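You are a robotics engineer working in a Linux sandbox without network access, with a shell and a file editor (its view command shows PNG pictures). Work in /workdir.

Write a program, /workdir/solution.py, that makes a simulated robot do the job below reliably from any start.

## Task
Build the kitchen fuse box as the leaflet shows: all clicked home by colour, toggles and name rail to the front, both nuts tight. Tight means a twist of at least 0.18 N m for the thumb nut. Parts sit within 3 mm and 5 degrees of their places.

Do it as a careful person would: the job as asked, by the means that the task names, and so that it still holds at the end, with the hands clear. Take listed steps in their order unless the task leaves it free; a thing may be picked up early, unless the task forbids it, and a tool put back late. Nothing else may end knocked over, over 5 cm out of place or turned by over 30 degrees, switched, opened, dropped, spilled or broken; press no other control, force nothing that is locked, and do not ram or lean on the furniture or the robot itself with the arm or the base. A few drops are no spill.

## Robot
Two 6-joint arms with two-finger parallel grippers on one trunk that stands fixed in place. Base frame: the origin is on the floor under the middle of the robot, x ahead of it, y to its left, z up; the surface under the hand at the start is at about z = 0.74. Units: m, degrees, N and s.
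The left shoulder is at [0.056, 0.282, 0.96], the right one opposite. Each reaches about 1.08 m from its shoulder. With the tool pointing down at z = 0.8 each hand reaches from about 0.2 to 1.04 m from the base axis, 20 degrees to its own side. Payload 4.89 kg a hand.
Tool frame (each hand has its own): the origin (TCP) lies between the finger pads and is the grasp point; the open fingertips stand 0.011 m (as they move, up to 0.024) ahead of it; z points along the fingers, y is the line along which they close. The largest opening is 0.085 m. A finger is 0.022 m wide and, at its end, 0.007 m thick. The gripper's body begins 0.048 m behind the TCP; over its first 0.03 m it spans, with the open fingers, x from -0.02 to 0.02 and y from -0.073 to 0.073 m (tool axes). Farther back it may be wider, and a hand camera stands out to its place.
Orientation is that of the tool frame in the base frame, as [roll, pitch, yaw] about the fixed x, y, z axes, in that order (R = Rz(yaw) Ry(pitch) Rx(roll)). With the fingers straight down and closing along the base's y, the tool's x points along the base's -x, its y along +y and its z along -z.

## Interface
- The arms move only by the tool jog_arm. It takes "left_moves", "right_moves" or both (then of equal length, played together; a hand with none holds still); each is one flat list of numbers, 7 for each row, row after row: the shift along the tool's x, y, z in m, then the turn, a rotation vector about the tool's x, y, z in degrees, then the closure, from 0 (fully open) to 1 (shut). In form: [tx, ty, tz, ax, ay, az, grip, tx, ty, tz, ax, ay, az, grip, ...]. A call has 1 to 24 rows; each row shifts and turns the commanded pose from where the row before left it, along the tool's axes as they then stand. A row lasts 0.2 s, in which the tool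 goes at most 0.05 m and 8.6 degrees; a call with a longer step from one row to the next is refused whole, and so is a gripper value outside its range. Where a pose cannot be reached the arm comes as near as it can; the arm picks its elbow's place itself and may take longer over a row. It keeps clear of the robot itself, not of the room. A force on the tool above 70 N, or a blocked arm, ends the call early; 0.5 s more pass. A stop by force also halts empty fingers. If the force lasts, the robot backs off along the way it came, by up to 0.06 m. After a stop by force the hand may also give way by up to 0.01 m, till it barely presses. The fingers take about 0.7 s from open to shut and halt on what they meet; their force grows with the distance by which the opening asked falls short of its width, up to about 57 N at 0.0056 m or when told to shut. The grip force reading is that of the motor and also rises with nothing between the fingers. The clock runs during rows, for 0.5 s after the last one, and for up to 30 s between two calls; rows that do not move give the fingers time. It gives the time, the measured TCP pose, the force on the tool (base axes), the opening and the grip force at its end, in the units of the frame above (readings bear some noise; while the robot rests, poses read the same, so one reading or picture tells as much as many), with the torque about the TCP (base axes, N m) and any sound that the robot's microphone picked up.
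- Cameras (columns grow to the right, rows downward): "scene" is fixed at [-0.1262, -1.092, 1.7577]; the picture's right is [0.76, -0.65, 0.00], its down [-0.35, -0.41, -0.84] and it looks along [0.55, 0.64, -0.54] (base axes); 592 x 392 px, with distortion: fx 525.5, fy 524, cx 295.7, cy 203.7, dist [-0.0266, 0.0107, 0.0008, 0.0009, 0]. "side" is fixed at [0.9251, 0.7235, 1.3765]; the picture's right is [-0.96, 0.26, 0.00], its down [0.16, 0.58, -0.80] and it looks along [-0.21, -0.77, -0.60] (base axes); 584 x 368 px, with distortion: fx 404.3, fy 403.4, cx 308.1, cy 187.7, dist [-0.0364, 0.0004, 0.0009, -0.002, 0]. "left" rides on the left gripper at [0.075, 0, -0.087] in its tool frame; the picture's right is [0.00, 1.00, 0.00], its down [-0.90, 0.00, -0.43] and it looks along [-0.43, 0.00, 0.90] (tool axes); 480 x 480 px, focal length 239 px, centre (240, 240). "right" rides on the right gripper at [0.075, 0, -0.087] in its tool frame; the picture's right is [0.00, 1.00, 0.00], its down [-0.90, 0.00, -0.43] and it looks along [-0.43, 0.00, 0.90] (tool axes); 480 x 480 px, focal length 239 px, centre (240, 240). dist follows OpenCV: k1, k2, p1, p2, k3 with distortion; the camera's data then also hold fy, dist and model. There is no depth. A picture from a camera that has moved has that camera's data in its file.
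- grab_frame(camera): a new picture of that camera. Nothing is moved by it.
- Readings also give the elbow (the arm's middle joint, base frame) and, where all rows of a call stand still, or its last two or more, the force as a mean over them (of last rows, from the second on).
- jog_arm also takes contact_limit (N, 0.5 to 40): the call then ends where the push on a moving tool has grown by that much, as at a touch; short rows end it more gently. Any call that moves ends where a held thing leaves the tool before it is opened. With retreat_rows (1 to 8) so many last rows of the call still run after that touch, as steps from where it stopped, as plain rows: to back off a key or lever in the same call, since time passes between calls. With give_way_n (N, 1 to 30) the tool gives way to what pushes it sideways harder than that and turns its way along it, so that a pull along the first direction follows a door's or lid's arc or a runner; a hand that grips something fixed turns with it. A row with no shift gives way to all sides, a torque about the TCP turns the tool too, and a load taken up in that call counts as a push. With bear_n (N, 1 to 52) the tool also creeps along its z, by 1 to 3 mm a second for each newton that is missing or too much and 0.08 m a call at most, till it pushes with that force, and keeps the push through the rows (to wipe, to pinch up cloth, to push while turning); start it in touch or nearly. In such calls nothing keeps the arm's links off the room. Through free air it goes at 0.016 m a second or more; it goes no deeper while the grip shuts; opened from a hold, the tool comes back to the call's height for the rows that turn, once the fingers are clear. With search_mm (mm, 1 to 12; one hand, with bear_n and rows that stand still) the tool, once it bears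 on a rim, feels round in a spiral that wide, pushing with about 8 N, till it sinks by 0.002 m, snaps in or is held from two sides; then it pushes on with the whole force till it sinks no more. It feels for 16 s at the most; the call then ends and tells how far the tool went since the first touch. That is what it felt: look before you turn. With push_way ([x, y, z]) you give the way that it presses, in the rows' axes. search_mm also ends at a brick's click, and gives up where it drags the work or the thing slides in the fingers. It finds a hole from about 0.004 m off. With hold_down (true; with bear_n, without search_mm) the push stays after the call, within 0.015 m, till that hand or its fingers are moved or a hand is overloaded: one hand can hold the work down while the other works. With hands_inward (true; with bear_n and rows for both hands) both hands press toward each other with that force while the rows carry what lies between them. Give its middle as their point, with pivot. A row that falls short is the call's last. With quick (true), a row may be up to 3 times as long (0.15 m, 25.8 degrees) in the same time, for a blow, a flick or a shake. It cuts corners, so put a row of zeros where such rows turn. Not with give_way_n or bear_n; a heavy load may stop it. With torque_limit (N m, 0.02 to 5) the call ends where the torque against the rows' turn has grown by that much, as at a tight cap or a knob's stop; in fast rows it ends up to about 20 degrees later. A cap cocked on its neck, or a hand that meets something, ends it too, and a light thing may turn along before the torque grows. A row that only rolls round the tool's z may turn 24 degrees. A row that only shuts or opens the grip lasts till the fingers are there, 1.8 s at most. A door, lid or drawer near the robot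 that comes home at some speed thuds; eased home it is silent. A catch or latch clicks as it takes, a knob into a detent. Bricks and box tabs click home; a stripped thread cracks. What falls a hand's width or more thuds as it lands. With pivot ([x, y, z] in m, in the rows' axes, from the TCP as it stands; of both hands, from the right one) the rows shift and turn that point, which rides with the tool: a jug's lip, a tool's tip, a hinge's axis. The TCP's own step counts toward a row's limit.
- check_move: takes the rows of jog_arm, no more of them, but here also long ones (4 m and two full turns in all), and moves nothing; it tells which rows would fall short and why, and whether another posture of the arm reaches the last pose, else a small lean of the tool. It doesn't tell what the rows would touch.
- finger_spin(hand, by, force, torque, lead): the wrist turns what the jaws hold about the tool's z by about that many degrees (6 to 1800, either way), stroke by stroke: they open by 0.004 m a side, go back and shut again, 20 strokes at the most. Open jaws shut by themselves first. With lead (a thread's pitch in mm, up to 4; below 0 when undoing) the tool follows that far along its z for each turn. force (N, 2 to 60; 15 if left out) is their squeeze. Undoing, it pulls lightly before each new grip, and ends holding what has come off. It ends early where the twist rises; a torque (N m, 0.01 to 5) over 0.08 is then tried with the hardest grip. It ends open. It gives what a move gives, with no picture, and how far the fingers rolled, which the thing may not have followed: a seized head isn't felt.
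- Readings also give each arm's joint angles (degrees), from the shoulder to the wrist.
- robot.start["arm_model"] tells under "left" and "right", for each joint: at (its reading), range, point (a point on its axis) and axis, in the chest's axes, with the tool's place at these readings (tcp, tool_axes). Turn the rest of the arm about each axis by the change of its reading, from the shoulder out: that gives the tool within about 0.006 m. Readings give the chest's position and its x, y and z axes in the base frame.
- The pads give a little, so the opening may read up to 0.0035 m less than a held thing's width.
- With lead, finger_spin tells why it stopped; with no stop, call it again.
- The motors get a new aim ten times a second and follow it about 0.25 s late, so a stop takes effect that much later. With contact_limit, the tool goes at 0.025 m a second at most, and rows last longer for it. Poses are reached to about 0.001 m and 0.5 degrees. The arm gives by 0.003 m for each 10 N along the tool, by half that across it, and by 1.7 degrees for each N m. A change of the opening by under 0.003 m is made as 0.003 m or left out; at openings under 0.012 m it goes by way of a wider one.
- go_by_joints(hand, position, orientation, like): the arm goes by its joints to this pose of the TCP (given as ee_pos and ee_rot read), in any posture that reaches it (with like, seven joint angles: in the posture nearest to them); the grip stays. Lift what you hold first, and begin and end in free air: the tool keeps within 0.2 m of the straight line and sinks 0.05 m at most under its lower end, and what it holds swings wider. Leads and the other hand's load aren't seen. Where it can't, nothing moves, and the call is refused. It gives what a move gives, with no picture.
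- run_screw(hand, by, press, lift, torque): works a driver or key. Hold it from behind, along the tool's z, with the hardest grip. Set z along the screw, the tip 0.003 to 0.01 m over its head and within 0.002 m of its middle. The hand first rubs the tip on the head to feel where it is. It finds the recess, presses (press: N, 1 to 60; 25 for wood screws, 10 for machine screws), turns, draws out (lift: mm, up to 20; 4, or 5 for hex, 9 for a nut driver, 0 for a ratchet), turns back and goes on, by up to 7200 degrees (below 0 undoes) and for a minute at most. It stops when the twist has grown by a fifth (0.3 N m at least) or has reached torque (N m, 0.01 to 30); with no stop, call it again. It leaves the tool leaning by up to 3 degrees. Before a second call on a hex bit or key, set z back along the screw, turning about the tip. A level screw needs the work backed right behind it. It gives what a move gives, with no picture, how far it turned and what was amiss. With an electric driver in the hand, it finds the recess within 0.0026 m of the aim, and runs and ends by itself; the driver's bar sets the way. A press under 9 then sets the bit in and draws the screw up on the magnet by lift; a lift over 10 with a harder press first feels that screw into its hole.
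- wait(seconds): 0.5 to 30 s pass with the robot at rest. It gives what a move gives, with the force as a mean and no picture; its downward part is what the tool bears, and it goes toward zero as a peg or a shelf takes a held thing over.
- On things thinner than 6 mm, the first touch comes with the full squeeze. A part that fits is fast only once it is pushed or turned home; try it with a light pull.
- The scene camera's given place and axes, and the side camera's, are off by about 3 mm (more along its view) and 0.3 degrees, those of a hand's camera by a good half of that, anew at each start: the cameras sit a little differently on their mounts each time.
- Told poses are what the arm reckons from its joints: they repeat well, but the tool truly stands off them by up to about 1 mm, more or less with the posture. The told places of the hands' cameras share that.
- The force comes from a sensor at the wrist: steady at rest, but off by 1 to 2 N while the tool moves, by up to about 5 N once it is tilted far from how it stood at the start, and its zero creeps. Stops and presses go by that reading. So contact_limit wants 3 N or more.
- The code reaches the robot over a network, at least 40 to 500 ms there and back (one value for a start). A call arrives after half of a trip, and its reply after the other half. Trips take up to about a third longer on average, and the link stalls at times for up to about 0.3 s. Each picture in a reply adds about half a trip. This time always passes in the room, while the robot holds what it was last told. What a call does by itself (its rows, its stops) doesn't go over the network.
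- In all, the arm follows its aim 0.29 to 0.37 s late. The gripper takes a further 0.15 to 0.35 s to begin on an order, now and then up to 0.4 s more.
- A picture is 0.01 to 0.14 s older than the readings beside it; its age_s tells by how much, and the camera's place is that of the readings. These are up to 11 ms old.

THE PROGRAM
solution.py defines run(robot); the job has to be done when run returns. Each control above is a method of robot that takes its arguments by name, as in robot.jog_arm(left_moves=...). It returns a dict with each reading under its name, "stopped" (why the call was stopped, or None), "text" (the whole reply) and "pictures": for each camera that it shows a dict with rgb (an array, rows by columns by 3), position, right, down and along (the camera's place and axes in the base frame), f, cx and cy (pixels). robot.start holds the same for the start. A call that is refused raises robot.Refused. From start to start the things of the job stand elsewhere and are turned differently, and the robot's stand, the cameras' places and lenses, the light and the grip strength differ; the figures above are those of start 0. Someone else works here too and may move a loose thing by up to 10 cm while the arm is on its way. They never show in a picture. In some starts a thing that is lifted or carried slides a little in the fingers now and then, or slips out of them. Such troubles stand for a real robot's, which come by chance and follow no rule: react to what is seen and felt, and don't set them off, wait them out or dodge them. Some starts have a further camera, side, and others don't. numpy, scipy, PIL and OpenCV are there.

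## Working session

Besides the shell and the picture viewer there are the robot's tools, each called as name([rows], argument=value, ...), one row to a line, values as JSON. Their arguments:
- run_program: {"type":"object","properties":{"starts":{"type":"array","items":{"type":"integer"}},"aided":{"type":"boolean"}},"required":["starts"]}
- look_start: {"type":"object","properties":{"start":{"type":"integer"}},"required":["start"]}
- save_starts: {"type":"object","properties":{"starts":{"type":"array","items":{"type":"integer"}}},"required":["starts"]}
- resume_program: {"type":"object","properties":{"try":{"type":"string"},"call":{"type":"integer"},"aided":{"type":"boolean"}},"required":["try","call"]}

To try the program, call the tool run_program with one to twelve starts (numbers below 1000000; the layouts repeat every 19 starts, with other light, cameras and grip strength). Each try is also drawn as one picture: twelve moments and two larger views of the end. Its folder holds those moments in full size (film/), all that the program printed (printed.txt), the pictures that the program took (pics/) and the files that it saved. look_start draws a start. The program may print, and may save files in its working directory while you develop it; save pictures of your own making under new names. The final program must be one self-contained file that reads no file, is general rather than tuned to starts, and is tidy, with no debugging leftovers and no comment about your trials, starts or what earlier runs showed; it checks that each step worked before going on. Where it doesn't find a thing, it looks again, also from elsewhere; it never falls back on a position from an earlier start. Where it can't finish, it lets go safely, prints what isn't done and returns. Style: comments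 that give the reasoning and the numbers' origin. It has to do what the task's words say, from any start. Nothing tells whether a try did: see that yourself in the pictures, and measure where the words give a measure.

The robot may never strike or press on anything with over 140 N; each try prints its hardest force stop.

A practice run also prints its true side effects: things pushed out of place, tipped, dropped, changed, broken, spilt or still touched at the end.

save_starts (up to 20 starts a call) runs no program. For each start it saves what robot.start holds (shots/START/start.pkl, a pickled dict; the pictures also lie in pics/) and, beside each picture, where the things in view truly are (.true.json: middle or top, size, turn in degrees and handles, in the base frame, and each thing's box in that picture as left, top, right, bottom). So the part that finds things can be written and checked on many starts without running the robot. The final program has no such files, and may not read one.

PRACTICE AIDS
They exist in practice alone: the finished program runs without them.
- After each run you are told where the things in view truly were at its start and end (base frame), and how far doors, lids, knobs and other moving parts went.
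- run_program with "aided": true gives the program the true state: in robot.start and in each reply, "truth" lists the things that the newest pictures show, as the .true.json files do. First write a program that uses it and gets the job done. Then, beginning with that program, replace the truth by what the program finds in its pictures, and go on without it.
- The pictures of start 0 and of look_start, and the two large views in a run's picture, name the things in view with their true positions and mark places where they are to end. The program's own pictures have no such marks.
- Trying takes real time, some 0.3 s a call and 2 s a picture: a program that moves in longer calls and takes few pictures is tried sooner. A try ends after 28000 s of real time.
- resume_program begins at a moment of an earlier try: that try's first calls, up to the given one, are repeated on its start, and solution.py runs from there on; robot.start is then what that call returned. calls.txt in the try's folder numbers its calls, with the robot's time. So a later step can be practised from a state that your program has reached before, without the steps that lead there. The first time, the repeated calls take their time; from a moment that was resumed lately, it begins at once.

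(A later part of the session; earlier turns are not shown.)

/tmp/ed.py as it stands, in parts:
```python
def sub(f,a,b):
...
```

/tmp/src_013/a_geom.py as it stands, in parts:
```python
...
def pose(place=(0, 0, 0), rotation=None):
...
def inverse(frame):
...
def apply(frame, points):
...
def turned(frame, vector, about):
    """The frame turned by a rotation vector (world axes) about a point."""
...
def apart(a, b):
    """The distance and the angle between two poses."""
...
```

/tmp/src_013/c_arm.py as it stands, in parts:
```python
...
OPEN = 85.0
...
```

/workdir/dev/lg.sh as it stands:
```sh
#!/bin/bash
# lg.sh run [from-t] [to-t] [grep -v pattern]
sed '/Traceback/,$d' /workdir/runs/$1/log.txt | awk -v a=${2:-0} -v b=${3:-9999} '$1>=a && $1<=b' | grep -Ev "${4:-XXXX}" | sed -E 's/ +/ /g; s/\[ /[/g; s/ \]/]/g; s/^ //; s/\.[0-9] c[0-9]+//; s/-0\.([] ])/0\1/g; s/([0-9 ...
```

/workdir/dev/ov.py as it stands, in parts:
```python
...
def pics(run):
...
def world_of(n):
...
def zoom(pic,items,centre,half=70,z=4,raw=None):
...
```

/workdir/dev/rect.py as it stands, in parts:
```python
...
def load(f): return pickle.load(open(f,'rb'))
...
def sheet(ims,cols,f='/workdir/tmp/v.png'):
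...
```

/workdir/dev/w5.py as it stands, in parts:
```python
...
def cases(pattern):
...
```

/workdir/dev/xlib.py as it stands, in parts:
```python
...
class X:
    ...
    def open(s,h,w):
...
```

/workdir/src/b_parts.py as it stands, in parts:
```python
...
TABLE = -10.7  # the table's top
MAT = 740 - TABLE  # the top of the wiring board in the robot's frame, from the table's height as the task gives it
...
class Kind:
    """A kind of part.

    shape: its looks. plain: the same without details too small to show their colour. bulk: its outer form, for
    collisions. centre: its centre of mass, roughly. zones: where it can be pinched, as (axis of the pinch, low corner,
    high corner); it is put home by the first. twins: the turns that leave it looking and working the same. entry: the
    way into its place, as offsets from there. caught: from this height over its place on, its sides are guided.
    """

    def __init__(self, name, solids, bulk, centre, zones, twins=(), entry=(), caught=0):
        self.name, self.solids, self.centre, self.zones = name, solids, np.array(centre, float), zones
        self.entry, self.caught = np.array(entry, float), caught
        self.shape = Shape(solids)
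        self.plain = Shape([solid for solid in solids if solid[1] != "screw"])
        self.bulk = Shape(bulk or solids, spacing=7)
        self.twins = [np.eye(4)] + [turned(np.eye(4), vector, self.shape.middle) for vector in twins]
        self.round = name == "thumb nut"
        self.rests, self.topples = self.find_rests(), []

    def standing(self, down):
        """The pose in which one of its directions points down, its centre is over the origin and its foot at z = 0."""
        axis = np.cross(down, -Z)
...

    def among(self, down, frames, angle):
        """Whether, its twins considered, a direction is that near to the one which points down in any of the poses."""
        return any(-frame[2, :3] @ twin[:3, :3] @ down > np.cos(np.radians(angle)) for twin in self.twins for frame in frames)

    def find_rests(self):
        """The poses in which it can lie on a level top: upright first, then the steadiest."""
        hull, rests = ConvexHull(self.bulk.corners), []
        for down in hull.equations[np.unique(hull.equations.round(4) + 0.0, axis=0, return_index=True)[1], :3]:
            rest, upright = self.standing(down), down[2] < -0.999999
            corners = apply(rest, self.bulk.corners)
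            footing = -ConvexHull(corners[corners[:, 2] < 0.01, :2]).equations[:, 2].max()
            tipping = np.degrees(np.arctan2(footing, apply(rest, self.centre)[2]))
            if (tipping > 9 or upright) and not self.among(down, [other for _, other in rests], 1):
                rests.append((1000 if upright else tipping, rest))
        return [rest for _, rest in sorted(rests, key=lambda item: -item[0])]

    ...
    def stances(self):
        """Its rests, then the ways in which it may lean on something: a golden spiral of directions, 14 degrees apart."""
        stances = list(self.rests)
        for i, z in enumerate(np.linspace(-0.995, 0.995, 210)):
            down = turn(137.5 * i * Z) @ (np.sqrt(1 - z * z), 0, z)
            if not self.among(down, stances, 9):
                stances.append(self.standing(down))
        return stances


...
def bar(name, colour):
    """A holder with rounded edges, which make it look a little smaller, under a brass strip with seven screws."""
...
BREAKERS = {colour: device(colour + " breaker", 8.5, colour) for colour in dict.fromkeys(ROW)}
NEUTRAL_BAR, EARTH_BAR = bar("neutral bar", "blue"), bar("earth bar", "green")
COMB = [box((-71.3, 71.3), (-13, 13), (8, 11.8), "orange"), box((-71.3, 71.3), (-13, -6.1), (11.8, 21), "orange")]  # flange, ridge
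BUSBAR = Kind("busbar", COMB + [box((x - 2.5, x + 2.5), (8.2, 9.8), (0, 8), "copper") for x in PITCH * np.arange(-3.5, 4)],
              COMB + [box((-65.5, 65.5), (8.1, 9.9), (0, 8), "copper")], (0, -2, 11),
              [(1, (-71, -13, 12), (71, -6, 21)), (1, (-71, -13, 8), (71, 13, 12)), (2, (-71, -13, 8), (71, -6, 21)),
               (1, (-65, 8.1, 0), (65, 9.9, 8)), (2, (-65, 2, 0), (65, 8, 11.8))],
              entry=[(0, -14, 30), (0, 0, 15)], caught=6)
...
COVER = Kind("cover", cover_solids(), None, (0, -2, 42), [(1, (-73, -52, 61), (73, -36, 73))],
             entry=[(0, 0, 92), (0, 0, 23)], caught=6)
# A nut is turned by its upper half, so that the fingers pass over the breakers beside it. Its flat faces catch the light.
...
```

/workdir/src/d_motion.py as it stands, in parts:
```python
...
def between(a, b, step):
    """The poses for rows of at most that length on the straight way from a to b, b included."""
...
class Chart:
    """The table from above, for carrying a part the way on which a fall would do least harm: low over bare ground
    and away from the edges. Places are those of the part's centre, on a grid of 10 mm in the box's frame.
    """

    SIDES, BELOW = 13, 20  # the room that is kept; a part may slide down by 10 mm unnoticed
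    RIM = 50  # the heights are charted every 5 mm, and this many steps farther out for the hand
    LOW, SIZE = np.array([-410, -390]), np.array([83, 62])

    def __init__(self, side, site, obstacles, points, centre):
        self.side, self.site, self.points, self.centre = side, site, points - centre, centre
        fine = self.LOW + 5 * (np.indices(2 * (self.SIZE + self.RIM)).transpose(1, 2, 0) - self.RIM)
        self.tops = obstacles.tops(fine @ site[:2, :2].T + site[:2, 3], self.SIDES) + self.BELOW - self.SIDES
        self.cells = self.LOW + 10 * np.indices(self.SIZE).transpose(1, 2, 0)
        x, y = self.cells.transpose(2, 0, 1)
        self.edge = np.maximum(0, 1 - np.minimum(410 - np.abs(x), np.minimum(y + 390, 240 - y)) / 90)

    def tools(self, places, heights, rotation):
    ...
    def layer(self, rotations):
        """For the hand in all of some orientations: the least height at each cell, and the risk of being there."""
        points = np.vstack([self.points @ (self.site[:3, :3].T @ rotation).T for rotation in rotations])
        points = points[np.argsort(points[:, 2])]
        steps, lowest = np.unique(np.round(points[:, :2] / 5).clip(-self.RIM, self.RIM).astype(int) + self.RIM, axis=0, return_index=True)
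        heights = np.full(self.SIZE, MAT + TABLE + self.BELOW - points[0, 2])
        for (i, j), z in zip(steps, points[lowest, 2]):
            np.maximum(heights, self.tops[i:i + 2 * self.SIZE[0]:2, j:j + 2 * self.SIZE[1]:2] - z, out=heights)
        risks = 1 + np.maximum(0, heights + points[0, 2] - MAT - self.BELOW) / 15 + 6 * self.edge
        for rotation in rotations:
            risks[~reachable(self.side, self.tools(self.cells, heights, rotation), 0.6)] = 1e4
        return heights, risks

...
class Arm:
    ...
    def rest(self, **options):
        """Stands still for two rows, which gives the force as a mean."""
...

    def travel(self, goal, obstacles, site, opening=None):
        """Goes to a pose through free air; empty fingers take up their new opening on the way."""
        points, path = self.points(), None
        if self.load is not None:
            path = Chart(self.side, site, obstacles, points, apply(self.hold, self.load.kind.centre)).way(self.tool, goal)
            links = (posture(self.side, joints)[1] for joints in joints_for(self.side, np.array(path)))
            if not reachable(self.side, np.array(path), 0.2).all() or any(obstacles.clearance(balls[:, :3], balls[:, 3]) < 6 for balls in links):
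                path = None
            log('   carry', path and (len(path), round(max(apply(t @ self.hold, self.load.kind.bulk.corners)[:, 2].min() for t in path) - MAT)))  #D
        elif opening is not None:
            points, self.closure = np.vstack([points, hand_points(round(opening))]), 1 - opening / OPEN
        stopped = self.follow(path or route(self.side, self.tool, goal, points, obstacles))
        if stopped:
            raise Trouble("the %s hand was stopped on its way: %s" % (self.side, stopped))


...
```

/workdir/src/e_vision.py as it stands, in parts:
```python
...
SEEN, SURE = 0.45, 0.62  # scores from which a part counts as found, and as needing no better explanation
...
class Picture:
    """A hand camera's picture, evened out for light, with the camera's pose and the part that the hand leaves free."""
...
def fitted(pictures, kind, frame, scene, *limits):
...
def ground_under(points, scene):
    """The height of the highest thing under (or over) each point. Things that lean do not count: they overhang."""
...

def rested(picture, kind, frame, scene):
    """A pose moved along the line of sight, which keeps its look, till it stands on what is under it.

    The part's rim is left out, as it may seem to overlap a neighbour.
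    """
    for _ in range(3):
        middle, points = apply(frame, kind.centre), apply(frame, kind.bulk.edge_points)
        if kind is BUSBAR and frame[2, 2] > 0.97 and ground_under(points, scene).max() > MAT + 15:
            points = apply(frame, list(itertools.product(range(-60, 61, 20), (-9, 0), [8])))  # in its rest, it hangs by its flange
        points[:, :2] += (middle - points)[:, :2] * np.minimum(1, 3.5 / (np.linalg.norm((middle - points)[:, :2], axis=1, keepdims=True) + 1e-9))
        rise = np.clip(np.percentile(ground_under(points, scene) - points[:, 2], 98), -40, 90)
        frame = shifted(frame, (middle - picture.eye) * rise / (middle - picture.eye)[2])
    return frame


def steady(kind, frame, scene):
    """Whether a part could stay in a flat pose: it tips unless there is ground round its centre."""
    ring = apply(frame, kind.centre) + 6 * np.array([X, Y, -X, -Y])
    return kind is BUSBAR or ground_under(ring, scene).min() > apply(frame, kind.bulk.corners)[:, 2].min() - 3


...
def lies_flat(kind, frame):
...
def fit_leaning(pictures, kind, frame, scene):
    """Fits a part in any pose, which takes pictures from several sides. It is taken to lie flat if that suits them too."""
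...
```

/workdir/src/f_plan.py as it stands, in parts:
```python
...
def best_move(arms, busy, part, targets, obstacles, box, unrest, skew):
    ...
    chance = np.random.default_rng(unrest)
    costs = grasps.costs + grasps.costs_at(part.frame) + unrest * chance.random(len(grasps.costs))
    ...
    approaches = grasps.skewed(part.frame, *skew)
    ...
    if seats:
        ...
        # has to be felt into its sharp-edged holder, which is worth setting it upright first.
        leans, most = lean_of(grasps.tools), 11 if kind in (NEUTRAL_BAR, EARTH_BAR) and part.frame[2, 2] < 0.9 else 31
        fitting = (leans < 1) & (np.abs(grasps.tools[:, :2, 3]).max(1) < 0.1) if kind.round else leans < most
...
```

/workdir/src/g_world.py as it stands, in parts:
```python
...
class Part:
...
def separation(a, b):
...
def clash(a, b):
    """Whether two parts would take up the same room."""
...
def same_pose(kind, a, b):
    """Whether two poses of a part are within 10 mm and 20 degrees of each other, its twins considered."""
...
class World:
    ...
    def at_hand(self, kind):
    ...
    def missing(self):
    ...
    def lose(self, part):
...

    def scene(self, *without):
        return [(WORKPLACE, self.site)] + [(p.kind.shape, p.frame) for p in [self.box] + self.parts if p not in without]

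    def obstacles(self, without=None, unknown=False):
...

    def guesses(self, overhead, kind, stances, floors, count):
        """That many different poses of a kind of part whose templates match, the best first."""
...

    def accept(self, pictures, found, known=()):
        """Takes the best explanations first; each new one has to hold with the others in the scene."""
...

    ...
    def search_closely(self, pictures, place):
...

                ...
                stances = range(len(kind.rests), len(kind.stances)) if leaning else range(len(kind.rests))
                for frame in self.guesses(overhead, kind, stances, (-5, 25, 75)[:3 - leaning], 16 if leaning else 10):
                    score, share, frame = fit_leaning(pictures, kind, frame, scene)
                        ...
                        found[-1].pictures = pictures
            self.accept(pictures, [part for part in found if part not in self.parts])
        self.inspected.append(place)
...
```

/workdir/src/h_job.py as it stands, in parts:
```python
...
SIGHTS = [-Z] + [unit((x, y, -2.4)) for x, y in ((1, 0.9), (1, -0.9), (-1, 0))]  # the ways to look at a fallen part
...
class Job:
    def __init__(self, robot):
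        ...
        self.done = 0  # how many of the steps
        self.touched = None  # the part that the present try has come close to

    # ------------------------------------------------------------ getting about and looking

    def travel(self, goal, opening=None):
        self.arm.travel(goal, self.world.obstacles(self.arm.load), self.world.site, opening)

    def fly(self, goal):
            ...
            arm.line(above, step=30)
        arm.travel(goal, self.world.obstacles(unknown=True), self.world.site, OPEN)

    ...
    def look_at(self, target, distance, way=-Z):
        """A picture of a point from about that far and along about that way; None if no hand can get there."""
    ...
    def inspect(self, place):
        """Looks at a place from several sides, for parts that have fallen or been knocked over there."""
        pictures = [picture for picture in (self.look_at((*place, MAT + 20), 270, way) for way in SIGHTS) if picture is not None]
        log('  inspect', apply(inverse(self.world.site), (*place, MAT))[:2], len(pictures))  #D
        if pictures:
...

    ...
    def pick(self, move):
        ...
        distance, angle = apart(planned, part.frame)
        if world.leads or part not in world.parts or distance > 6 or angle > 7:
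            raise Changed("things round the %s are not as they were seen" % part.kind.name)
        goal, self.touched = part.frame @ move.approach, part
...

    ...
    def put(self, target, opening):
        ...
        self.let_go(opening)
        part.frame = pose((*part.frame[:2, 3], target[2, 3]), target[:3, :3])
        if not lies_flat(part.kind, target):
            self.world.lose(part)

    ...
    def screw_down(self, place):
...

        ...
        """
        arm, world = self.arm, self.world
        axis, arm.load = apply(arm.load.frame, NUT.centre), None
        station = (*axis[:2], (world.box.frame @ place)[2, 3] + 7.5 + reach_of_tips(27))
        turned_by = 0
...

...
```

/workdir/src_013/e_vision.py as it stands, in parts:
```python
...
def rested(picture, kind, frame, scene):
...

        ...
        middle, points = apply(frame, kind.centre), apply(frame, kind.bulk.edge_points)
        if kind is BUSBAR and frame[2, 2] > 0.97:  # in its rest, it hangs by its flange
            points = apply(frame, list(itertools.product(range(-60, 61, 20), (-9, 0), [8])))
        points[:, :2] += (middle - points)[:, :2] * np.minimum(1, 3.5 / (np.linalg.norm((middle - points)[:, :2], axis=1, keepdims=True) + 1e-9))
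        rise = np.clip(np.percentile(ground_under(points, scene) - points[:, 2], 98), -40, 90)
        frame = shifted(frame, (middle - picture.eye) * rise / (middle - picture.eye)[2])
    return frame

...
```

```bash
cd /workdir; dev/lg.sh 015_start246 40 730 'pic |box |held |press|carry|regrip|stroke|contact|gap' | grep -v "review.* 0\.[5-9].* \[.*\]$" | cut -c1-170; grep -h "review.*1[67][0-9]\.[0-9]*\]" runs/013*/log.txt runs/015*/log.txt | cut -c1-130
```

```text
43 TROUBLE the neutral bar has left the fingers
56 inspect [2.8 -177.2] 4
56 found neutral bar 0.6 [-14.2 -96.15 24.0] up [-0.46 0.8 -0.0]
56 plan neutral bar right put (0, 0) cost 106 tests 2/58773 room 3.9 3.5 zone 2 lean 28 0 w 22.0 38 32 tip [0 -3.5 11]
75 shut 21.8 [-1.1 -1.1 -0.8]
83 put [-0.01 0.3 -0.6] [0.5 -1 0.9]
86 plan neutral bar right put (0, 0) cost 98 tests 3/376 room 1.6 2.0 zone 1 lean 40 50 w 70.0 85.0 80 tip [0 1.65 10.3]
96 shut 69.8 [-2.1 -0.2 -0.5]
98 DROP neutral bar [0 -225 22.5]
106 TROUBLE the neutral bar has left the fingers
119 inspect [-0.3 -224.8] 4
119 found neutral bar 0.6 [8.6 -231.9 -3.6] up [0 1 0]
119 plan neutral bar right put (0, 0) cost 102 tests 36/532 room 2.1 3.5 zone 1 lean 60 30 w 70.0 85.0 80 tip [0 4.61 8.9]
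133 shut 69.8 [1.5 -3.5 -0.6]
143 put [0.34 0.47 0.9] [-1 -1.5 0.8]
146 plan neutral bar right seat (0, 0) cost 78 tests 26/816 room 6.0 5.2 zone 0 lean 20 20 w 14.0 30 24 tip [3.44 0 11.2]
156 shut 14.0 [0.2 -1.07 0.0]
194 STEP earth bar
194 plan cover left put (0, 0) cost 55 tests 4/12560 room 6.0 6.0 zone 0 lean 0 0 w 16.0 32 26 tip [0 -44 64]
233 shut 16.0 [0.22 0.24 0.4]
235 DROP cover [-218.5 -212.4 62]
243 TROUBLE the cover has left the fingers
254 inspect [-166.4 -215.0] 4
254 found cover 0.8 [-275.0 -219.44 31.9] up [-0.01 0.08 1]
254 plan earth bar left put (32, 0) cost 181 tests 24/758 room 2.6 2.5 zone 2 lean 40 40 w 22.0 48 32 tip [-12.64 2.62 11]
270 TROUBLE things round the earth bar are not as they were seen
270 plan earth bar left put (32, 0) cost 180 tests 24/758 room 2.5 2.5 zone 2 lean 40 40 w 22.0 48 32 tip [-12.64 2.62 11]
281 shut 14.4 [1.8 -0.82 0.0]
281 TROUBLE the fingers have missed the earth bar
294 inspect [-72.66 180.7] 4
294 found earth bar 0.8 [-134.88 123.2 10.8] up [0 0 -1]
294 plan earth bar left put (0, 0) cost 369 tests 55/17010 room 6.0 6.0 zone 1 lean 20 20 w 70.0 85.0 80 tip [0 -4.66 10.1]
302 review earth bar 0.45 1.0 [-2.68 2.29 0] [0 0 -0.3]
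302 found earth bar 0.8 [-136.73 118.9 7] up [0 1 0]
302 TROUBLE things round the earth bar are not as they were seen
302 plan earth bar left put (0, 0) cost 131 tests 12/4925 room 5.2 5.2 zone 1 lean 20 20 w 70.0 85.0 80 tip [0 1.98 5.4]
310 shut 69.8 [1.11 0.4 -0.2]
323 put [0.5 -0.4 -0.3] [1.2 0.5 1]
325 plan earth bar left put (0, 0) cost 106 tests 2/108 room 1.6 2.0 zone 1 lean 40 50 w 70.0 85.0 80 tip [0 1.65 10.3]
331 TROUBLE things round the earth bar are not as they were seen
343 inspect [-188.8 -102.1] 4
343 found thumb nut 0.6 [-188.7 -102.05 7.2] up [0 0 -1]
343 plan earth bar left put (0, 0) cost 103 tests 2/108 room 1.5 2.0 zone 1 lean 40 50 w 70.0 85.0 80 tip [0 1.65 10.3]
364 shut 69.8 [2.09 1.09 0.5]
373 put [-0.03 0.0 -1.7] [0.3 -2 2.4]
375 plan earth bar right seat (0, 0) cost 81 tests 12/1068 room 6.0 3.1 zone 0 lean 0 0 w 14.0 30 24 tip [0 0 9]
392 shut 14.0 [-0.5 -1.42 0.5]
416 REACH ['right hand out of reach, approached as far as the arm can: row 2 (row 2: joint 3 at its end (1 is at the shoulder); short by 0.0 m and 0.0 degrees)'] [12.68 8
416 TROUBLE the right hand has fallen short
423 put [0.25 0.81 0.0] [0.5 -1.7 1]
436 inspect [-0.8 -224.7] 4
436 found earth bar 0.6 [0.5 -224.24 0.6] up [0 0 1]
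436 plan earth bar right seat (0, 0) cost 45 tests 30/1008 room 6.0 3.1 zone 0 lean 0 0 w 14.0 30 24 tip [8 0 9]
452 shut 14.0 [-0.1 -1.31 0.4]
478 STEP earth leakage switch
478 plan earth leakage switch right seat (0, 0) cost 136 tests 6/15 room 5.4 5.7 zone 0 lean 60 30 w 45.0 61 55 tip [12.26 0 48.2]
485 TROUBLE things round the earth leakage switch are not as they were seen
500 inspect [271.3 -50.8] 4
500 found blue breaker 0.7 [271.5 -50.6 36.6] up [0 0 1]
500 found yellow breaker 0.7 [331.51 79.42 36.3] up [0 0 1]
500 plan earth leakage switch right seat (0, 0) cost 136 tests 6/15 room 5.7 5.7 zone 0 lean 60 30 w 45.0 61 55 tip [12.26 0 48.2]
524 shut 44.9 [-4.7 -3.14 2.0]
526 DROP earth leakage switch [-50 -140 73.0]
536 TROUBLE the earth leakage switch has left the fingers
545 inspect [-50.5 -140.1] 4
545 found earth leakage switch 0.8 [-74.8 -172.44 13.0] up [0.98 0.0 -0.1]
545 plan earth leakage switch right put (0, 0) cost 106 tests 136/9631 room 2.7 4.4 zone 0 lean 30 70 w 45.0 54 55 tip [-9.16 0 55.9]
566 shut 45.2 [-2.0 -1.5 -0.1]
577 put [0.67 0.4 -0.0] [0.3 -2 -0.7]
580 plan earth leakage switch right seat (0, 0) cost 19 tests 2/1372 room 6.0 6.0 zone 0 lean 0 0 w 45.0 61 55 tip [0 0 46.5]
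590 shut 44.9 [-0.2 -0.25 0.3]
625 END cpu 134.73
 329.8 c140    review blue breaker 0.03 0.96 [-0.92 -2.71 -0.39] [  0.07  -0.03 179.12]
 449.1 c204    review blue breaker 0.73 0.90 [-1.78  0.86 -0.16] [  0.11  -0.02 179.67]
 196.0 c76    review busbar 0.41 1.00 [-9.67  1.31  0.  ] [   0.01    0.01 -179.73]
 171.8 c62    review busbar 0.48 0.99 [9.24 0.26 0.03] [   0.      0.03 -179.32]
 202.0 c64    review busbar 0.64 0.95 [0.65 0.97 0.01] [   0.     -0.02 -179.83]
 225.6 c66    review busbar 0.63 0.94 [-1.16  3.14  0.  ] [   0.      0.   -179.97]
 246.0 c68    review busbar 0.67 0.95 [ 1.06 -0.03 -0.02] [  -0.     -0.02 -179.91]
 267.5 c70    review busbar 0.64 0.95 [-1.    0.2   0.03] [  -0.     -0.03 -179.87]
 309.1 c81    review busbar 0.58 0.96 [ 0.85  1.15 -0.01] [  -0.01   -0.01 -179.97]
 337.9 c84    review grey breaker 0.11 0.73 [  4.16 -13.17  -0.02] [  -0.04    0.01 -171.86]
 350.9 c150    review blue breaker 0.68 0.97 [ 2.95  3.72 -0.06] [  -0.09    0.17 -179.97]
 107.8 c52    review grey breaker 0.18 1.00 [ 3.5  -1.06 -0.09] [  -0.04   -0.01 -177.01]
 107.8 c52    review red breaker 0.09 1.00 [ -2.76 -10.78  -0.01] [  0.01   0.08 177.78]
 148.1 c64    review blue breaker 0.05 1.00 [ 2.31 -5.39 -0.07] [  -0.08   -0.02 -179.49]
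 485.4 c209    review blue breaker 0.63 0.95 [ 3.29 -2.17  0.11] [  -0.05    0.01 -179.01]
 485.4 c209    review yellow breaker 0.12 0.99 [-0.65 -2.79 -0.  ] [ -0.07  -0.01 174.46]
```

```bash
cd /workdir/dev; export OMP_NUM_THREADS=1 OPENBLAS_NUM_THREADS=1; cat > t1.py <<'EOF'
from ov import *
data.LAST['log']=lambda *a:None
run='015_start230'; P=pics(run); ims=[]
n=P[20][0]; w=world_of(n); true=w.at_hand(BUSBAR)[0].frame
for k in (13,19,22,23,24,25,26,27,32):
    n,s=P[k]; w=world_of(n); pic=Picture(s,n['mount'],n['opening']); w.parts=[p for p in w.parts if p.kind is not BUSBAR and p.kind is not COVER]; sc=w.scene()
    f=true; mid=apply(f,BUSBAR.shape.middle)
    out=[]
    for g in (f,turned(f,180*Z,mid),rested(pic,BUSBAR,pose(f[:3,3],w.site[:3,:3]),sc)):
        r=fitted([pic],BUSBAR,g,sc,(8,8,.3,.2,.2,8),7); out.append('%.2f/%.2f'%r[:2])
        if g is f: ims.append(zoom(pic,[(BUSBAR.shape,r.frame,sc,(0,0,255))],mid,75,2))
    print(k,out)
sheet(ims,5)
EOF
python t1.py
```

```text
13 ['0.00/0.00', '0.00/0.00', '0.00/0.00']
19 ['0.70/1.00', '0.45/1.00', '0.25/1.00']
22 ['0.00/0.00', '0.00/0.00', '0.00/0.00']
23 ['0.39/0.99', '0.48/0.99', '0.49/0.95']
24 ['0.45/0.93', '0.71/0.93', '0.64/0.93']
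25 ['0.51/0.94', '0.67/0.94', '0.50/0.97']
26 ['0.47/0.93', '0.73/0.94', '0.61/0.94']
27 ['0.54/0.95', '0.67/0.95', '0.51/0.96']
32 ['0.45/0.95', '0.65/0.95', '0.51/0.96']
```

View /workdir/tmp/v.png

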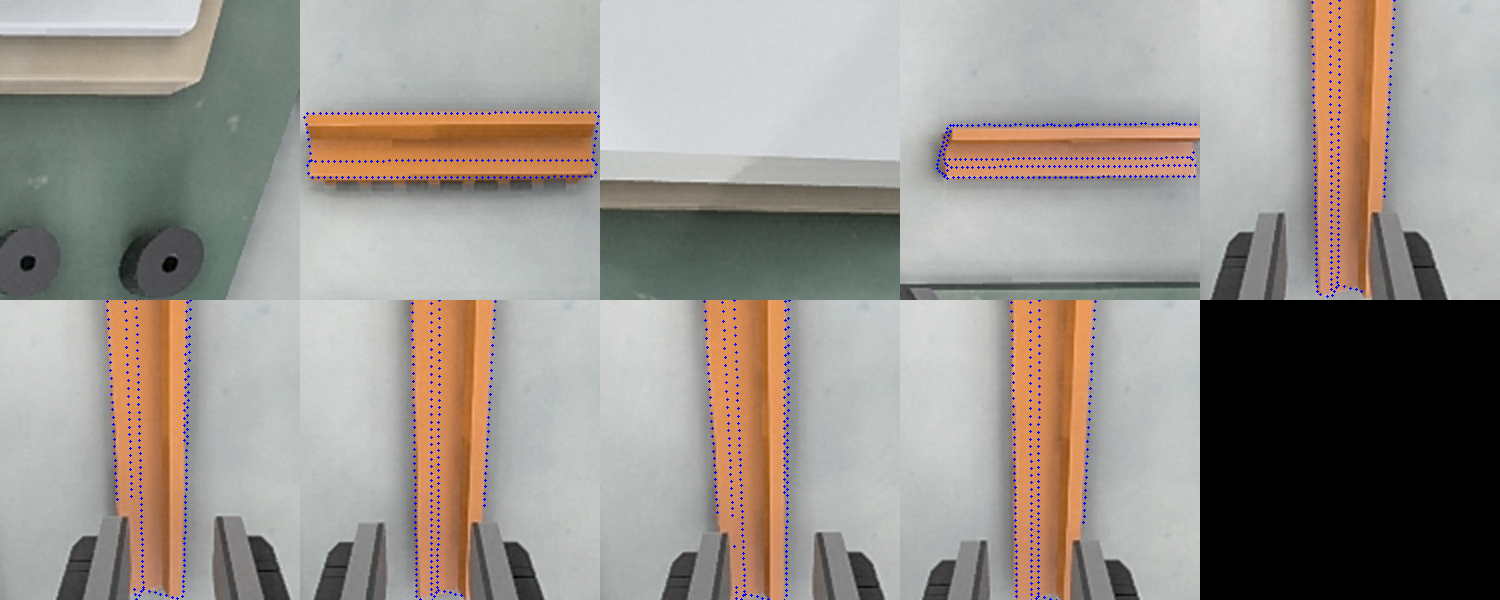

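```bash
cd /workdir/dev; cat > _ed.py <<'EOF'
from ed import *
# cover: never on its side
sub('b_parts.py', '''    way into its place, as offsets from there. caught: from this height over its place on, its sides are guided.
    """

    def __init__(self, name, solids, bulk, centre, zones, twins=(), entry=(), caught=0):
        self.name, self.solids, self.centre, self.zones = name, solids, np.array(centre, float), zones
        self.entry, self.caught = np.array(entry, float), caught
''', '''    way into its place, as offsets from there. caught: from this height over its place on, its sides are guided.
    tilt: the most by which a fall may leave it tilted.
    """

    def __init__(self, name, solids, bulk, centre, zones, twins=(), entry=(), caught=0, tilt=180):
        self.name, self.solids, self.centre, self.zones = name, solids, np.array(centre, float), zones
        self.entry, self.caught, self.tilt = np.array(entry, float), caught, tilt
''')
sub('b_parts.py', "            if (tipping > 9 or upright) and not self.among(down, [other for _, other in rests], 1):",
                  "            if (tipping > 9 or upright) and self.possible(down) and not self.among(down, [other for _, other in rests], 1):")
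sub('b_parts.py', "            if not self.among(down, stances, 9):", "            if self.possible(down) and not self.among(down, stances, 9):")
sub('b_parts.py', '''    def among(self, down, frames, angle):''', '''    def possible(self, down):
        return -down[2] > np.cos(np.radians(self.tilt)) - 1e-6

    def among(self, down, frames, angle):''')
sub('b_parts.py', "entry=[(0, 0, 92), (0, 0, 23)], caught=6)", "entry=[(0, 0, 92), (0, 0, 23)], caught=6, tilt=50)")
# busbar: upright only where it hangs
sub('e_vision.py', '''def rested(picture, kind, frame, scene):''', '''def hangs(frame, scene):
    """Whether an upright busbar has something under its flange to hang by, as in its slotted rest."""
    return ground_under(apply(frame, BUSBAR.bulk.edge_points), scene).max() > MAT + 15


def rested(picture, kind, frame, scene):''')
sub('e_vision.py', '''        if kind is BUSBAR and frame[2, 2] > 0.97 and ground_under(points, scene).max() > MAT + 15:
            points = apply(frame, list(itertools.product(range(-60, 61, 20), (-9, 0), [8])))  # in its rest, it hangs by its flange
''', '''        if kind is BUSBAR and frame[2, 2] > 0.97 and hangs(frame, scene):
            points = apply(frame, list(itertools.product(range(-60, 61, 20), (-9, 0), [8])))
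''')
sub('e_vision.py', '''    ring = apply(frame, kind.centre) + 6 * np.array([X, Y, -X, -Y])
    return kind is BUSBAR or ground_under(ring, scene).min() > apply(frame, kind.bulk.corners)[:, 2].min() - 3
''', '''    if kind is BUSBAR and frame[2, 2] > 0.97:
        return hangs(frame, scene)
    ring = apply(frame, kind.centre) + 6 * np.array([X, Y, -X, -Y])
    return ground_under(ring, scene).min() > apply(frame, kind.bulk.corners)[:, 2].min() - 3
''')
# leaflet
between('g_world.py', '    def guesses(self', '    def accept(self', '''    def on_table(self, part):
        """The leaflet's pictures, behind the board, are not parts. Only a bar starts near enough to fall off there."""
        x, y, z = apply(inverse(self.site) @ part.frame, part.kind.centre)
        return z > TABLE - 10 and (abs(x) > 260 or y < (235 if part.kind in BARS else 200))

    def guesses(self, overhead, kind, stances, floors, count):
        """That many different poses of a kind of part whose templates match, the best first."""
        matches = [match for floor in floors for stance in stances for match in overhead.matches(kind, stance, self.needed[kind] + 2, floor)]
        scene, frames = self.scene(), []
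        for match, frame in sorted(matches, key=lambda match: -match[0])[:12 * count]:
            if match > 0.45 and len(frames) < count:
                # The cover is large enough for its match to tell its height.
                part = Part(kind, frame if kind is COVER else rested(overhead.picture, kind, frame, scene), 0)
                new = not any(same_pose(kind, part.frame, other) for other in frames)
                if new and self.on_table(part) and not any(clash(part, other) for other in self.parts):
                    frames.append(part.frame)
        return frames

''')
between('g_world.py', "                for frame in self.guesses(overhead, kind, stances, (-5, 25, 75)", "            self.accept(pictures, [part for part in found if", '''                for frame in self.guesses(overhead, kind, stances, (-5, 30, 75)[:3 - leaning], 16 if leaning else 10):
                    score, _, frame = fit_leaning(pictures, kind, frame, scene)
                    part, resting = Part(kind, frame, score), apart(frame, rested(pictures[0], kind, frame, scene))[0] < 7
                    if not (resting and lies_flat(kind, frame) and steady(kind, frame, scene)):
                        part.pictures = pictures
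                    # The cover may be poised on the studs, which are too thin to count as ground.
                    if self.on_table(part) and (resting or (kind is COVER and separation(self.box, part) < 3)):
                        found.append(part)
''')
sub('g_world.py', '''    def scene(self, *without):''', '''    def skittles(self, without):
        """Where breakers stand loose, in the furniture's frame."""
        return [(inverse(self.site) @ part.frame)[:2, 3] for part in self.parts
                if part.kind in BREAKERS.values() and part.frame[2, 2] > 0.9 and part is not without]

    def scene(self, *without):''')
sub('b_parts.py', 'NEUTRAL_BAR, EARTH_BAR = bar("neutral bar", "blue"), bar("earth bar", "green")', 'BARS = NEUTRAL_BAR, EARTH_BAR = bar("neutral bar", "blue"), bar("earth bar", "green")')
sub('f_plan.py', "kind in (NEUTRAL_BAR, EARTH_BAR)", "kind in BARS")
# skittles
sub('d_motion.py', '''low over bare ground
    and away from the edges. Places are those of the part's centre, on a grid of 10 mm in the box's frame.
''', '''low over bare ground,
    away from the edges, and from standing breakers, which topple one another. Places are those of the part's centre,
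    on a grid of 10 mm in the box's frame.
''')
sub('d_motion.py', "def __init__(self, side, site, obstacles, points, centre):", "def __init__(self, side, site, obstacles, skittles, points, centre):")
sub('d_motion.py', '''        self.edge = np.maximum(0, 1 - np.minimum(410 - np.abs(x), np.minimum(y + 390, 240 - y)) / 90)
''', '''        edge = np.minimum(410 - np.abs(x), np.minimum(y + 390, 240 - y))
        skittle = np.min([np.hypot(x - a, y - b) for a, b in [(1e4, 0), *skittles]], 0)
        self.danger = np.maximum(0, 6 - edge / 15) + np.clip(8 - skittle / 15, 0, 3)
''')
sub('d_motion.py', "/ 15 + 6 * self.edge", "/ 15 + self.danger")
sub('d_motion.py', "def travel(self, goal, obstacles, site, opening=None):", "def travel(self, goal, obstacles, opening=None, site=None, skittles=()):")
sub('d_motion.py', "Chart(self.side, site, obstacles, points,", "Chart(self.side, site, obstacles, skittles, points,")
sub('h_job.py', "        self.arm.travel(goal, self.world.obstacles(self.arm.load), self.world.site, opening)\n",
   "        arm, world = self.arm, self.world\n        arm.travel(goal, world.obstacles(arm.load), opening, world.site, world.skittles(arm.load))\n")
sub('h_job.py', "arm.travel(goal, self.world.obstacles(unknown=True), self.world.site, OPEN)", "arm.travel(goal, self.world.obstacles(unknown=True), OPEN)")
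# inspect from farther for the cover
sub('h_job.py', '''        pictures = [picture for picture in (self.look_at((*place, MAT + 20), 270, way) for way in SIGHTS) if picture is not None]
''', '''        distance = 370 if self.world.missing()[COVER] else 270  # the cover would fill a closer picture
        pictures = [picture for picture in (self.look_at((*place, MAT + 20), distance, way) for way in SIGHTS) if picture is not None]
''')
# repeated surprises
sub('h_job.py', '''        if world.leads or part not in world.parts or distance > 6 or angle > 7:
''', '''        if part in world.parts and (distance > 6 or angle > 7):
            if part.kind in self.misjudged:  # single pictures may go on disagreeing, so it gets a look from all sides
                world.lose(part)
            self.misjudged.add(part.kind)
        if world.leads or part not in world.parts or distance > 6 or angle > 7:
''')
sub('h_job.py', '''        self.touched = None  # the part that the present try has come close to
''', '''        self.touched = None  # the part that the present try has come close to
        self.misjudged = set()  # the kinds of part that a close picture has shown otherwise than expected
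''')
sub('h_job.py', '''        part.frame = pose((*part.frame[:2, 3], target[2, 3]), target[:3, :3])
''', '''        part.frame, part.score = pose((*part.frame[:2, 3], target[2, 3]), target[:3, :3]), max(part.score, SURE)
''')
EOF
python _ed.py; export OMP_NUM_THREADS=1 OPENBLAS_NUM_THREADS=1; cp ../tmp/cases.pkl ../tmp/cases14.pkl; python w5.py list '015_*'; python - <<'EOF'
import pickle
C=pickle.load(open('/workdir/tmp/cases.pkl','rb'))
for i,c in enumerate(C): print(i,c[0][9:],c[1][0],[(t[0][:9],t[2]) for t in c[3]],end='; ')
EOF
```

```text
51
0 228 8 [('busbar', 20)]; 1 228 14 [('cover', 0)]; 2 228 19 [('cover', 5)]; 3 228 23 [('thumb nut', 0), ('thumb nut', 0)]; 4 228 33 [('thumb nut', 0)]; 5 228 42 [('thumb nut', 0)]; 6 229 8 [('busbar', 20)]; 7 229 14 [('cover', 0)]; 8 229 24 [('thumb nut', 0)]; 9 229 38 [('thumb nut', 0)]; 10 229 43 [('thumb nut', 0)]; 11 229 48 [('thumb nut', 0)]; 12 230 8 [('busbar', 20)]; 13 230 14 [('cover', 4)]; 14 230 28 [('thumb nut', 0)]; 15 230 34 [('blue brea', 0), ('grey brea', 0)]; 16 231 8 [('earth lea', 25)]; 17 231 17 [('yellow br', 0)]; 18 231 26 [('blue brea', 25)]; 19 231 35 [('blue brea', 0)]; 20 231 44 [('grey brea', 90)]; 21 231 53 [('grey brea', 90)]; 22 231 64 [('red break', 0)]; 23 232 10 [('earth lea', 90)]; 24 232 16 [('neutral b', 0)]; 25 232 26 [('earth bar', 0)]; 26 235 8 [('neutral b', 88)]; 27 235 35 [('earth lea', 90)]; 28 235 40 [('blue brea', 0)]; 29 240 12 [('yellow br', 90)]; 30 240 16 [('grey brea', 90)]; 31 240 60 [('yellow br', 0)]; 32 241 8 [('earth lea', 9)]; 33 241 17 [('yellow br', 67)]; 34 241 21 [('blue brea', 70), ('grey brea', 90), ('red break', 66)]; 35 241 53 [('blue brea', 0)]; 36 242 12 [('busbar', 123)]; 37 244 9 [('earth lea', 90)]; 38 244 15 [('busbar', 20)]; 39 244 21 [('cover', 6)]; 40 244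 25 [('thumb nut', 0)]; 41 244 44 [('thumb nut', 90)]; 42 244 58 [('thumb nut', 0)]; 43 246 8 [('neutral b', 94)]; 44 246 14 [('neutral b', 90)]; 45 246 24 [('cover', 4)]; 46 246 30 [('earth bar', 90)]; 47 246 37 [('thumb nut', 0)]; 48 246 45 [('earth bar', 0)]; 49 246 54 [('yellow br', 0), ('blue brea', 0)]; 50 246 59 [('earth lea', 99)]; 
```

```bash
cd /workdir/dev; export OMP_NUM_THREADS=1 OPENBLAS_NUM_THREADS=1; (timeout 560 python w5.py 29,30,33,34,36,26,43,46,50 > ../tmp/w5a.txt 2>&1 &) ; timeout 560 python w5.py 1,2,7,13,39,45,0,6,12,38,23,37,41 > ../tmp/w5b.txt 2>&1; sleep 60; sort -n ../tmp/w5a.txt ../tmp/w5b.txt | cut -c1-200
```

```text
0 228 8  busbar(20) 0.77 d3 a1;   10s
1 228 14  cover(0) 0.85 d3 a0;   6s
2 228 19  cover(5) 0.81 d2 a1 L;  ['LOST thumb nut', 'LOST thumb nut'] 23s
6 229 8  busbar(20) 0.65 d2 a2 L;   8s
7 229 14  cover(0) 0.88 d2 a0;   7s
12 230 8  busbar(20) 0.64 d2 a2 L;   10s
13 230 14  cover(4) 0.53 d2 a3 L;   37s
23 232 10  earth leakage switch(90) 0.82 d1 a0 L;   5s
29 240 12  yellow breaker(90) 0.68 d1 a0; ['EXTRA grey breaker', 'EXTRA blue breaker', 'EXTRA red breaker'] ['LOST grey breaker', 'LOST grey breaker', 'LOST red breaker', 'LOST blue breaker'] 91s
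30 240 16  grey breaker(90) MISSED   17s
33 241 17  yellow breaker(67) 0.62 d1 a2 L;  ['LOST grey breaker', 'LOST red breaker', 'LOST blue breaker'] 82s
37 244 9  earth leakage switch(90) 0.77 d1 a0 L;   7s
38 244 15  busbar(20) 0.59 d2 a1;   28s
39 244 21  cover(6) 0.79 d3 a1 L;  ['LOST thumb nut'] 15s
41 244 44  thumb nut(90) 0.72 d2 a0;   2s
45 246 24  cover(4) 0.84 d2 a0 L;   2s
```

```bash
cd /workdir/dev; export OMP_NUM_THREADS=1 OPENBLAS_NUM_THREADS=1; cat ../tmp/w5a.txt | tail -5 | cut -c1-200; pkill -f w5.py; (timeout 500 python p1.py 0,3,12,18 > ../tmp/p1.txt 2>&1 &); timeout 560 python toy.py 3 5 0.1 "[2,3,4,9,10,11]" 2>&1 | tail -25 | cut -c1-170; cut -c1-420 ../tmp/p1.txt
```

```text
29 240 12  yellow breaker(90) 0.68 d1 a0; ['EXTRA grey breaker', 'EXTRA blue breaker', 'EXTRA red breaker'] ['LOST grey breaker', 'LOST grey breaker', 'LOST red breaker', 'LOST blue breaker'] 91s
30 240 16  grey breaker(90) MISSED   17s
33 241 17  yellow breaker(67) 0.62 d1 a2 L;  ['LOST grey breaker', 'LOST red breaker', 'LOST blue breaker'] 82s
  417    review earth leakage switch 0.86 1.00 [-0.  -0.1  0.1] [-0. -0. -0.]
  421    shut 37.00000000000001 [0. 0. 0.]
Trying again: the fingers have missed the earth leakage switch
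  421 TROUBLE the fingers have missed the earth leakage switch
  436   inspect [200.2 -49.9] 4
  436    box 0.83 0.72 [ 0.2 -0.   0. ] [ 0. -0.  0.]
  436    found earth leakage switch 0.86 [200.2 -49.8  35.9] up [-0. -0.  1.]
  436  plan earth leakage switch left seat (0, 0) cost 98 tests 2/1698 room 6.0 6.0 zone 0 lean 10 10 w 45.0 61 55 tip [-4.   0.  54.7]
  448    review earth leakage switch 0.87 1.00 [-0.1  0.1  0.1] [ 0.  -0.1  0.1]
  452    shut 37.00000000000001 [0. 0. 0.]
Trying again: the fingers have missed the earth leakage switch
  452 TROUBLE the fingers have missed the earth leakage switch
  455 GIVEUP Traceback (most recent call last):
  File "/workdir/src/h_job.py", line 481, in run
    job.build()
    ~~~~~~~~~^^
  File "/workdir/src/h_job.py", line 465, in build
    self.fit_in(kind, pose(place))
    ~~~~~~~~~~~^^^^^^^^^^^^^^^^^^^
  File "/workdir/src/h_job.py", line 456, in fit_in
    raise GiveUp("the %s could not be fitted" % kind.name)
GiveUp: the earth leakage switch could not be fitted

Not done: the earth leakage switch could not be fitted. Still to fit: earth leakage switch, yellow breaker, blue breaker, busbar, cover, thumb nut.
END t 463.5281837807852 cpu 171.87180992100014
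0 0 t=300 cpu=17 L40/50(146)[38,78]L0/0(22)[31,65] L10/10(123)[32,65]L40/50(99)[25,27]L0/0(22)[24,65] L60/30(146)[37,50] R0/0(54)[32,92] R0/0(20)[28,50] R0/0(22)[23,50] R0/0(20)[26,50] R0/0(37)[29,50] R0/0(21)[23,50] L0/0(52)[27,92] L0/0(22)[26,118] L0/0(30)[13,118] L0/0(32)[39,118]
0 1 t=313 cpu=13 R10/10(122)[28,52]R40/50(99)[25,27]R0/0(22)[25,65] R10/10(123)[35,64]R40/50(99)[24,21]R0/0(22)[26,65] R40/50(99)[30,50]R0/0(18)[37,50] R0/0(21)[32,92] R0/0(20)[28,50] R0/0(22)[23,50] R0/0(20)[26,50] R0/0(37)[29,50] R0/0(21)[23,50] L0/0(52)[27,92] L0/0(22)[26,118] L0/0(30)[13,118] L0/0(32)[39,118]
3 0 t=302 cpu=13 R10/10(119)[36,69]R60/30(97)[23,27]R0/0(23)[27,65] R30/30(153)[35,68]R60/30(99)[25,29]R0/0(23)[26,65] R0/0(12)[26,50] R0/0(24)[32,92] R0/0(20)[28,50] R0/0(21)[23,50] R0/0(20)[26,50] R0/0(40)[29,50] R0/0(21)[23,50] R0/0(30)[30,92] L0/0(53)[25,118] L0/0(30)[12,118] L0/0(32)[43,118]
3 1 t=282 cpu=11 R30/60(118)[41,55]R0/0(21)[27,65] R40/50(149)[40,68]R50/40(61)[21,35]R0/0(20)[26,65] R0/0(12)[23,50] R0/0(21)[32,92] R0/0(20)[28,50] R0/0(21)[23,50] R0/0(20)[26,50] R0/0(36)[29,50] R0/0(21)[23,50] R0/0(30)[30,92] L0/0(53)[25,118] L0/0(30)[12,118] L0/0(32)[42,118]
12 0 t=304 cpu=12 R20/20(145)[29,52]R30/60(103)[22,24]L0/0(52)[32,65] L0/0(98)[17,34]L40/50(99)[22,26]L0/0(22)[30,65] L0/0(11)[27,50] R0/0(54)[32,92] R0/0(20)[28,50] R0/0(22)[22,50] R0/0(20)[26,50] R0/0(38)[29,50] R0/0(22)[22,50] L0/0(52)[27,92] L0/0(22)[25,118] L0/0(29)[12,118] L0/0(32)[39,118]
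12 1 t=295 cpu=11 R20/20(145)[29,52]R40/50(99)[25,28]L0/0(51)[25,65] L40/50(107)[31,37]L0/0(22)[26,65] L0/0(11)[27,50] R0/0(54)[32,92] R0/0(20)[28,50] R0/0(22)[22,50] R0/0(20)[26,50] R0/0(38)[29,50] R0/0(22)[22,50] L0/0(52)[27,92] L0/0(22)[25,118] L0/0(29)[12,118] L0/0(32)[39,118]
18 0 t=373 cpu=34 R40/50(151)[39,52]R50/40(62)[26,35]R20/20(72)[26,65] L0/0(55)!cover[45,54]L50/50(201)(20, 0)[37,46]L40/50(99)[25,28]R0/0(56)[30,65] R20/70(105)[40,73]R0/0(19)[37,50] R0/0(24)[28,92] R0/0(20)[25,65] R0/0(22)[18,50] R0/0(20)[21,50] R0/0(40)[31,50] R0/0(21)[18,50] L0/0(53)[29,92] L0/0(22)[26,118] L0/0(30)[13,118] R0/0(62)[35,118]
18 1 t=331 cpu=12 R30/30(155)[29,52]R40/50(99)[23,22]R20/20(75)[28,65] L40/40(214)(-10, 0)[34,68]L60/30(98)[23,21]R0/0(56)[25,65] R60/30(135)[40,52] R0/0(21)[32,92] R0/0(20)[30,50] R0/0(22)[22,50] R0/0(20)[28,50] R0/0(37)[29,50] R0/0(21)[22,50] L0/0(53)[29,92] L0/0(22)[20,118] L0/0(30)[13,118] R0/0(62)[35,118]
```

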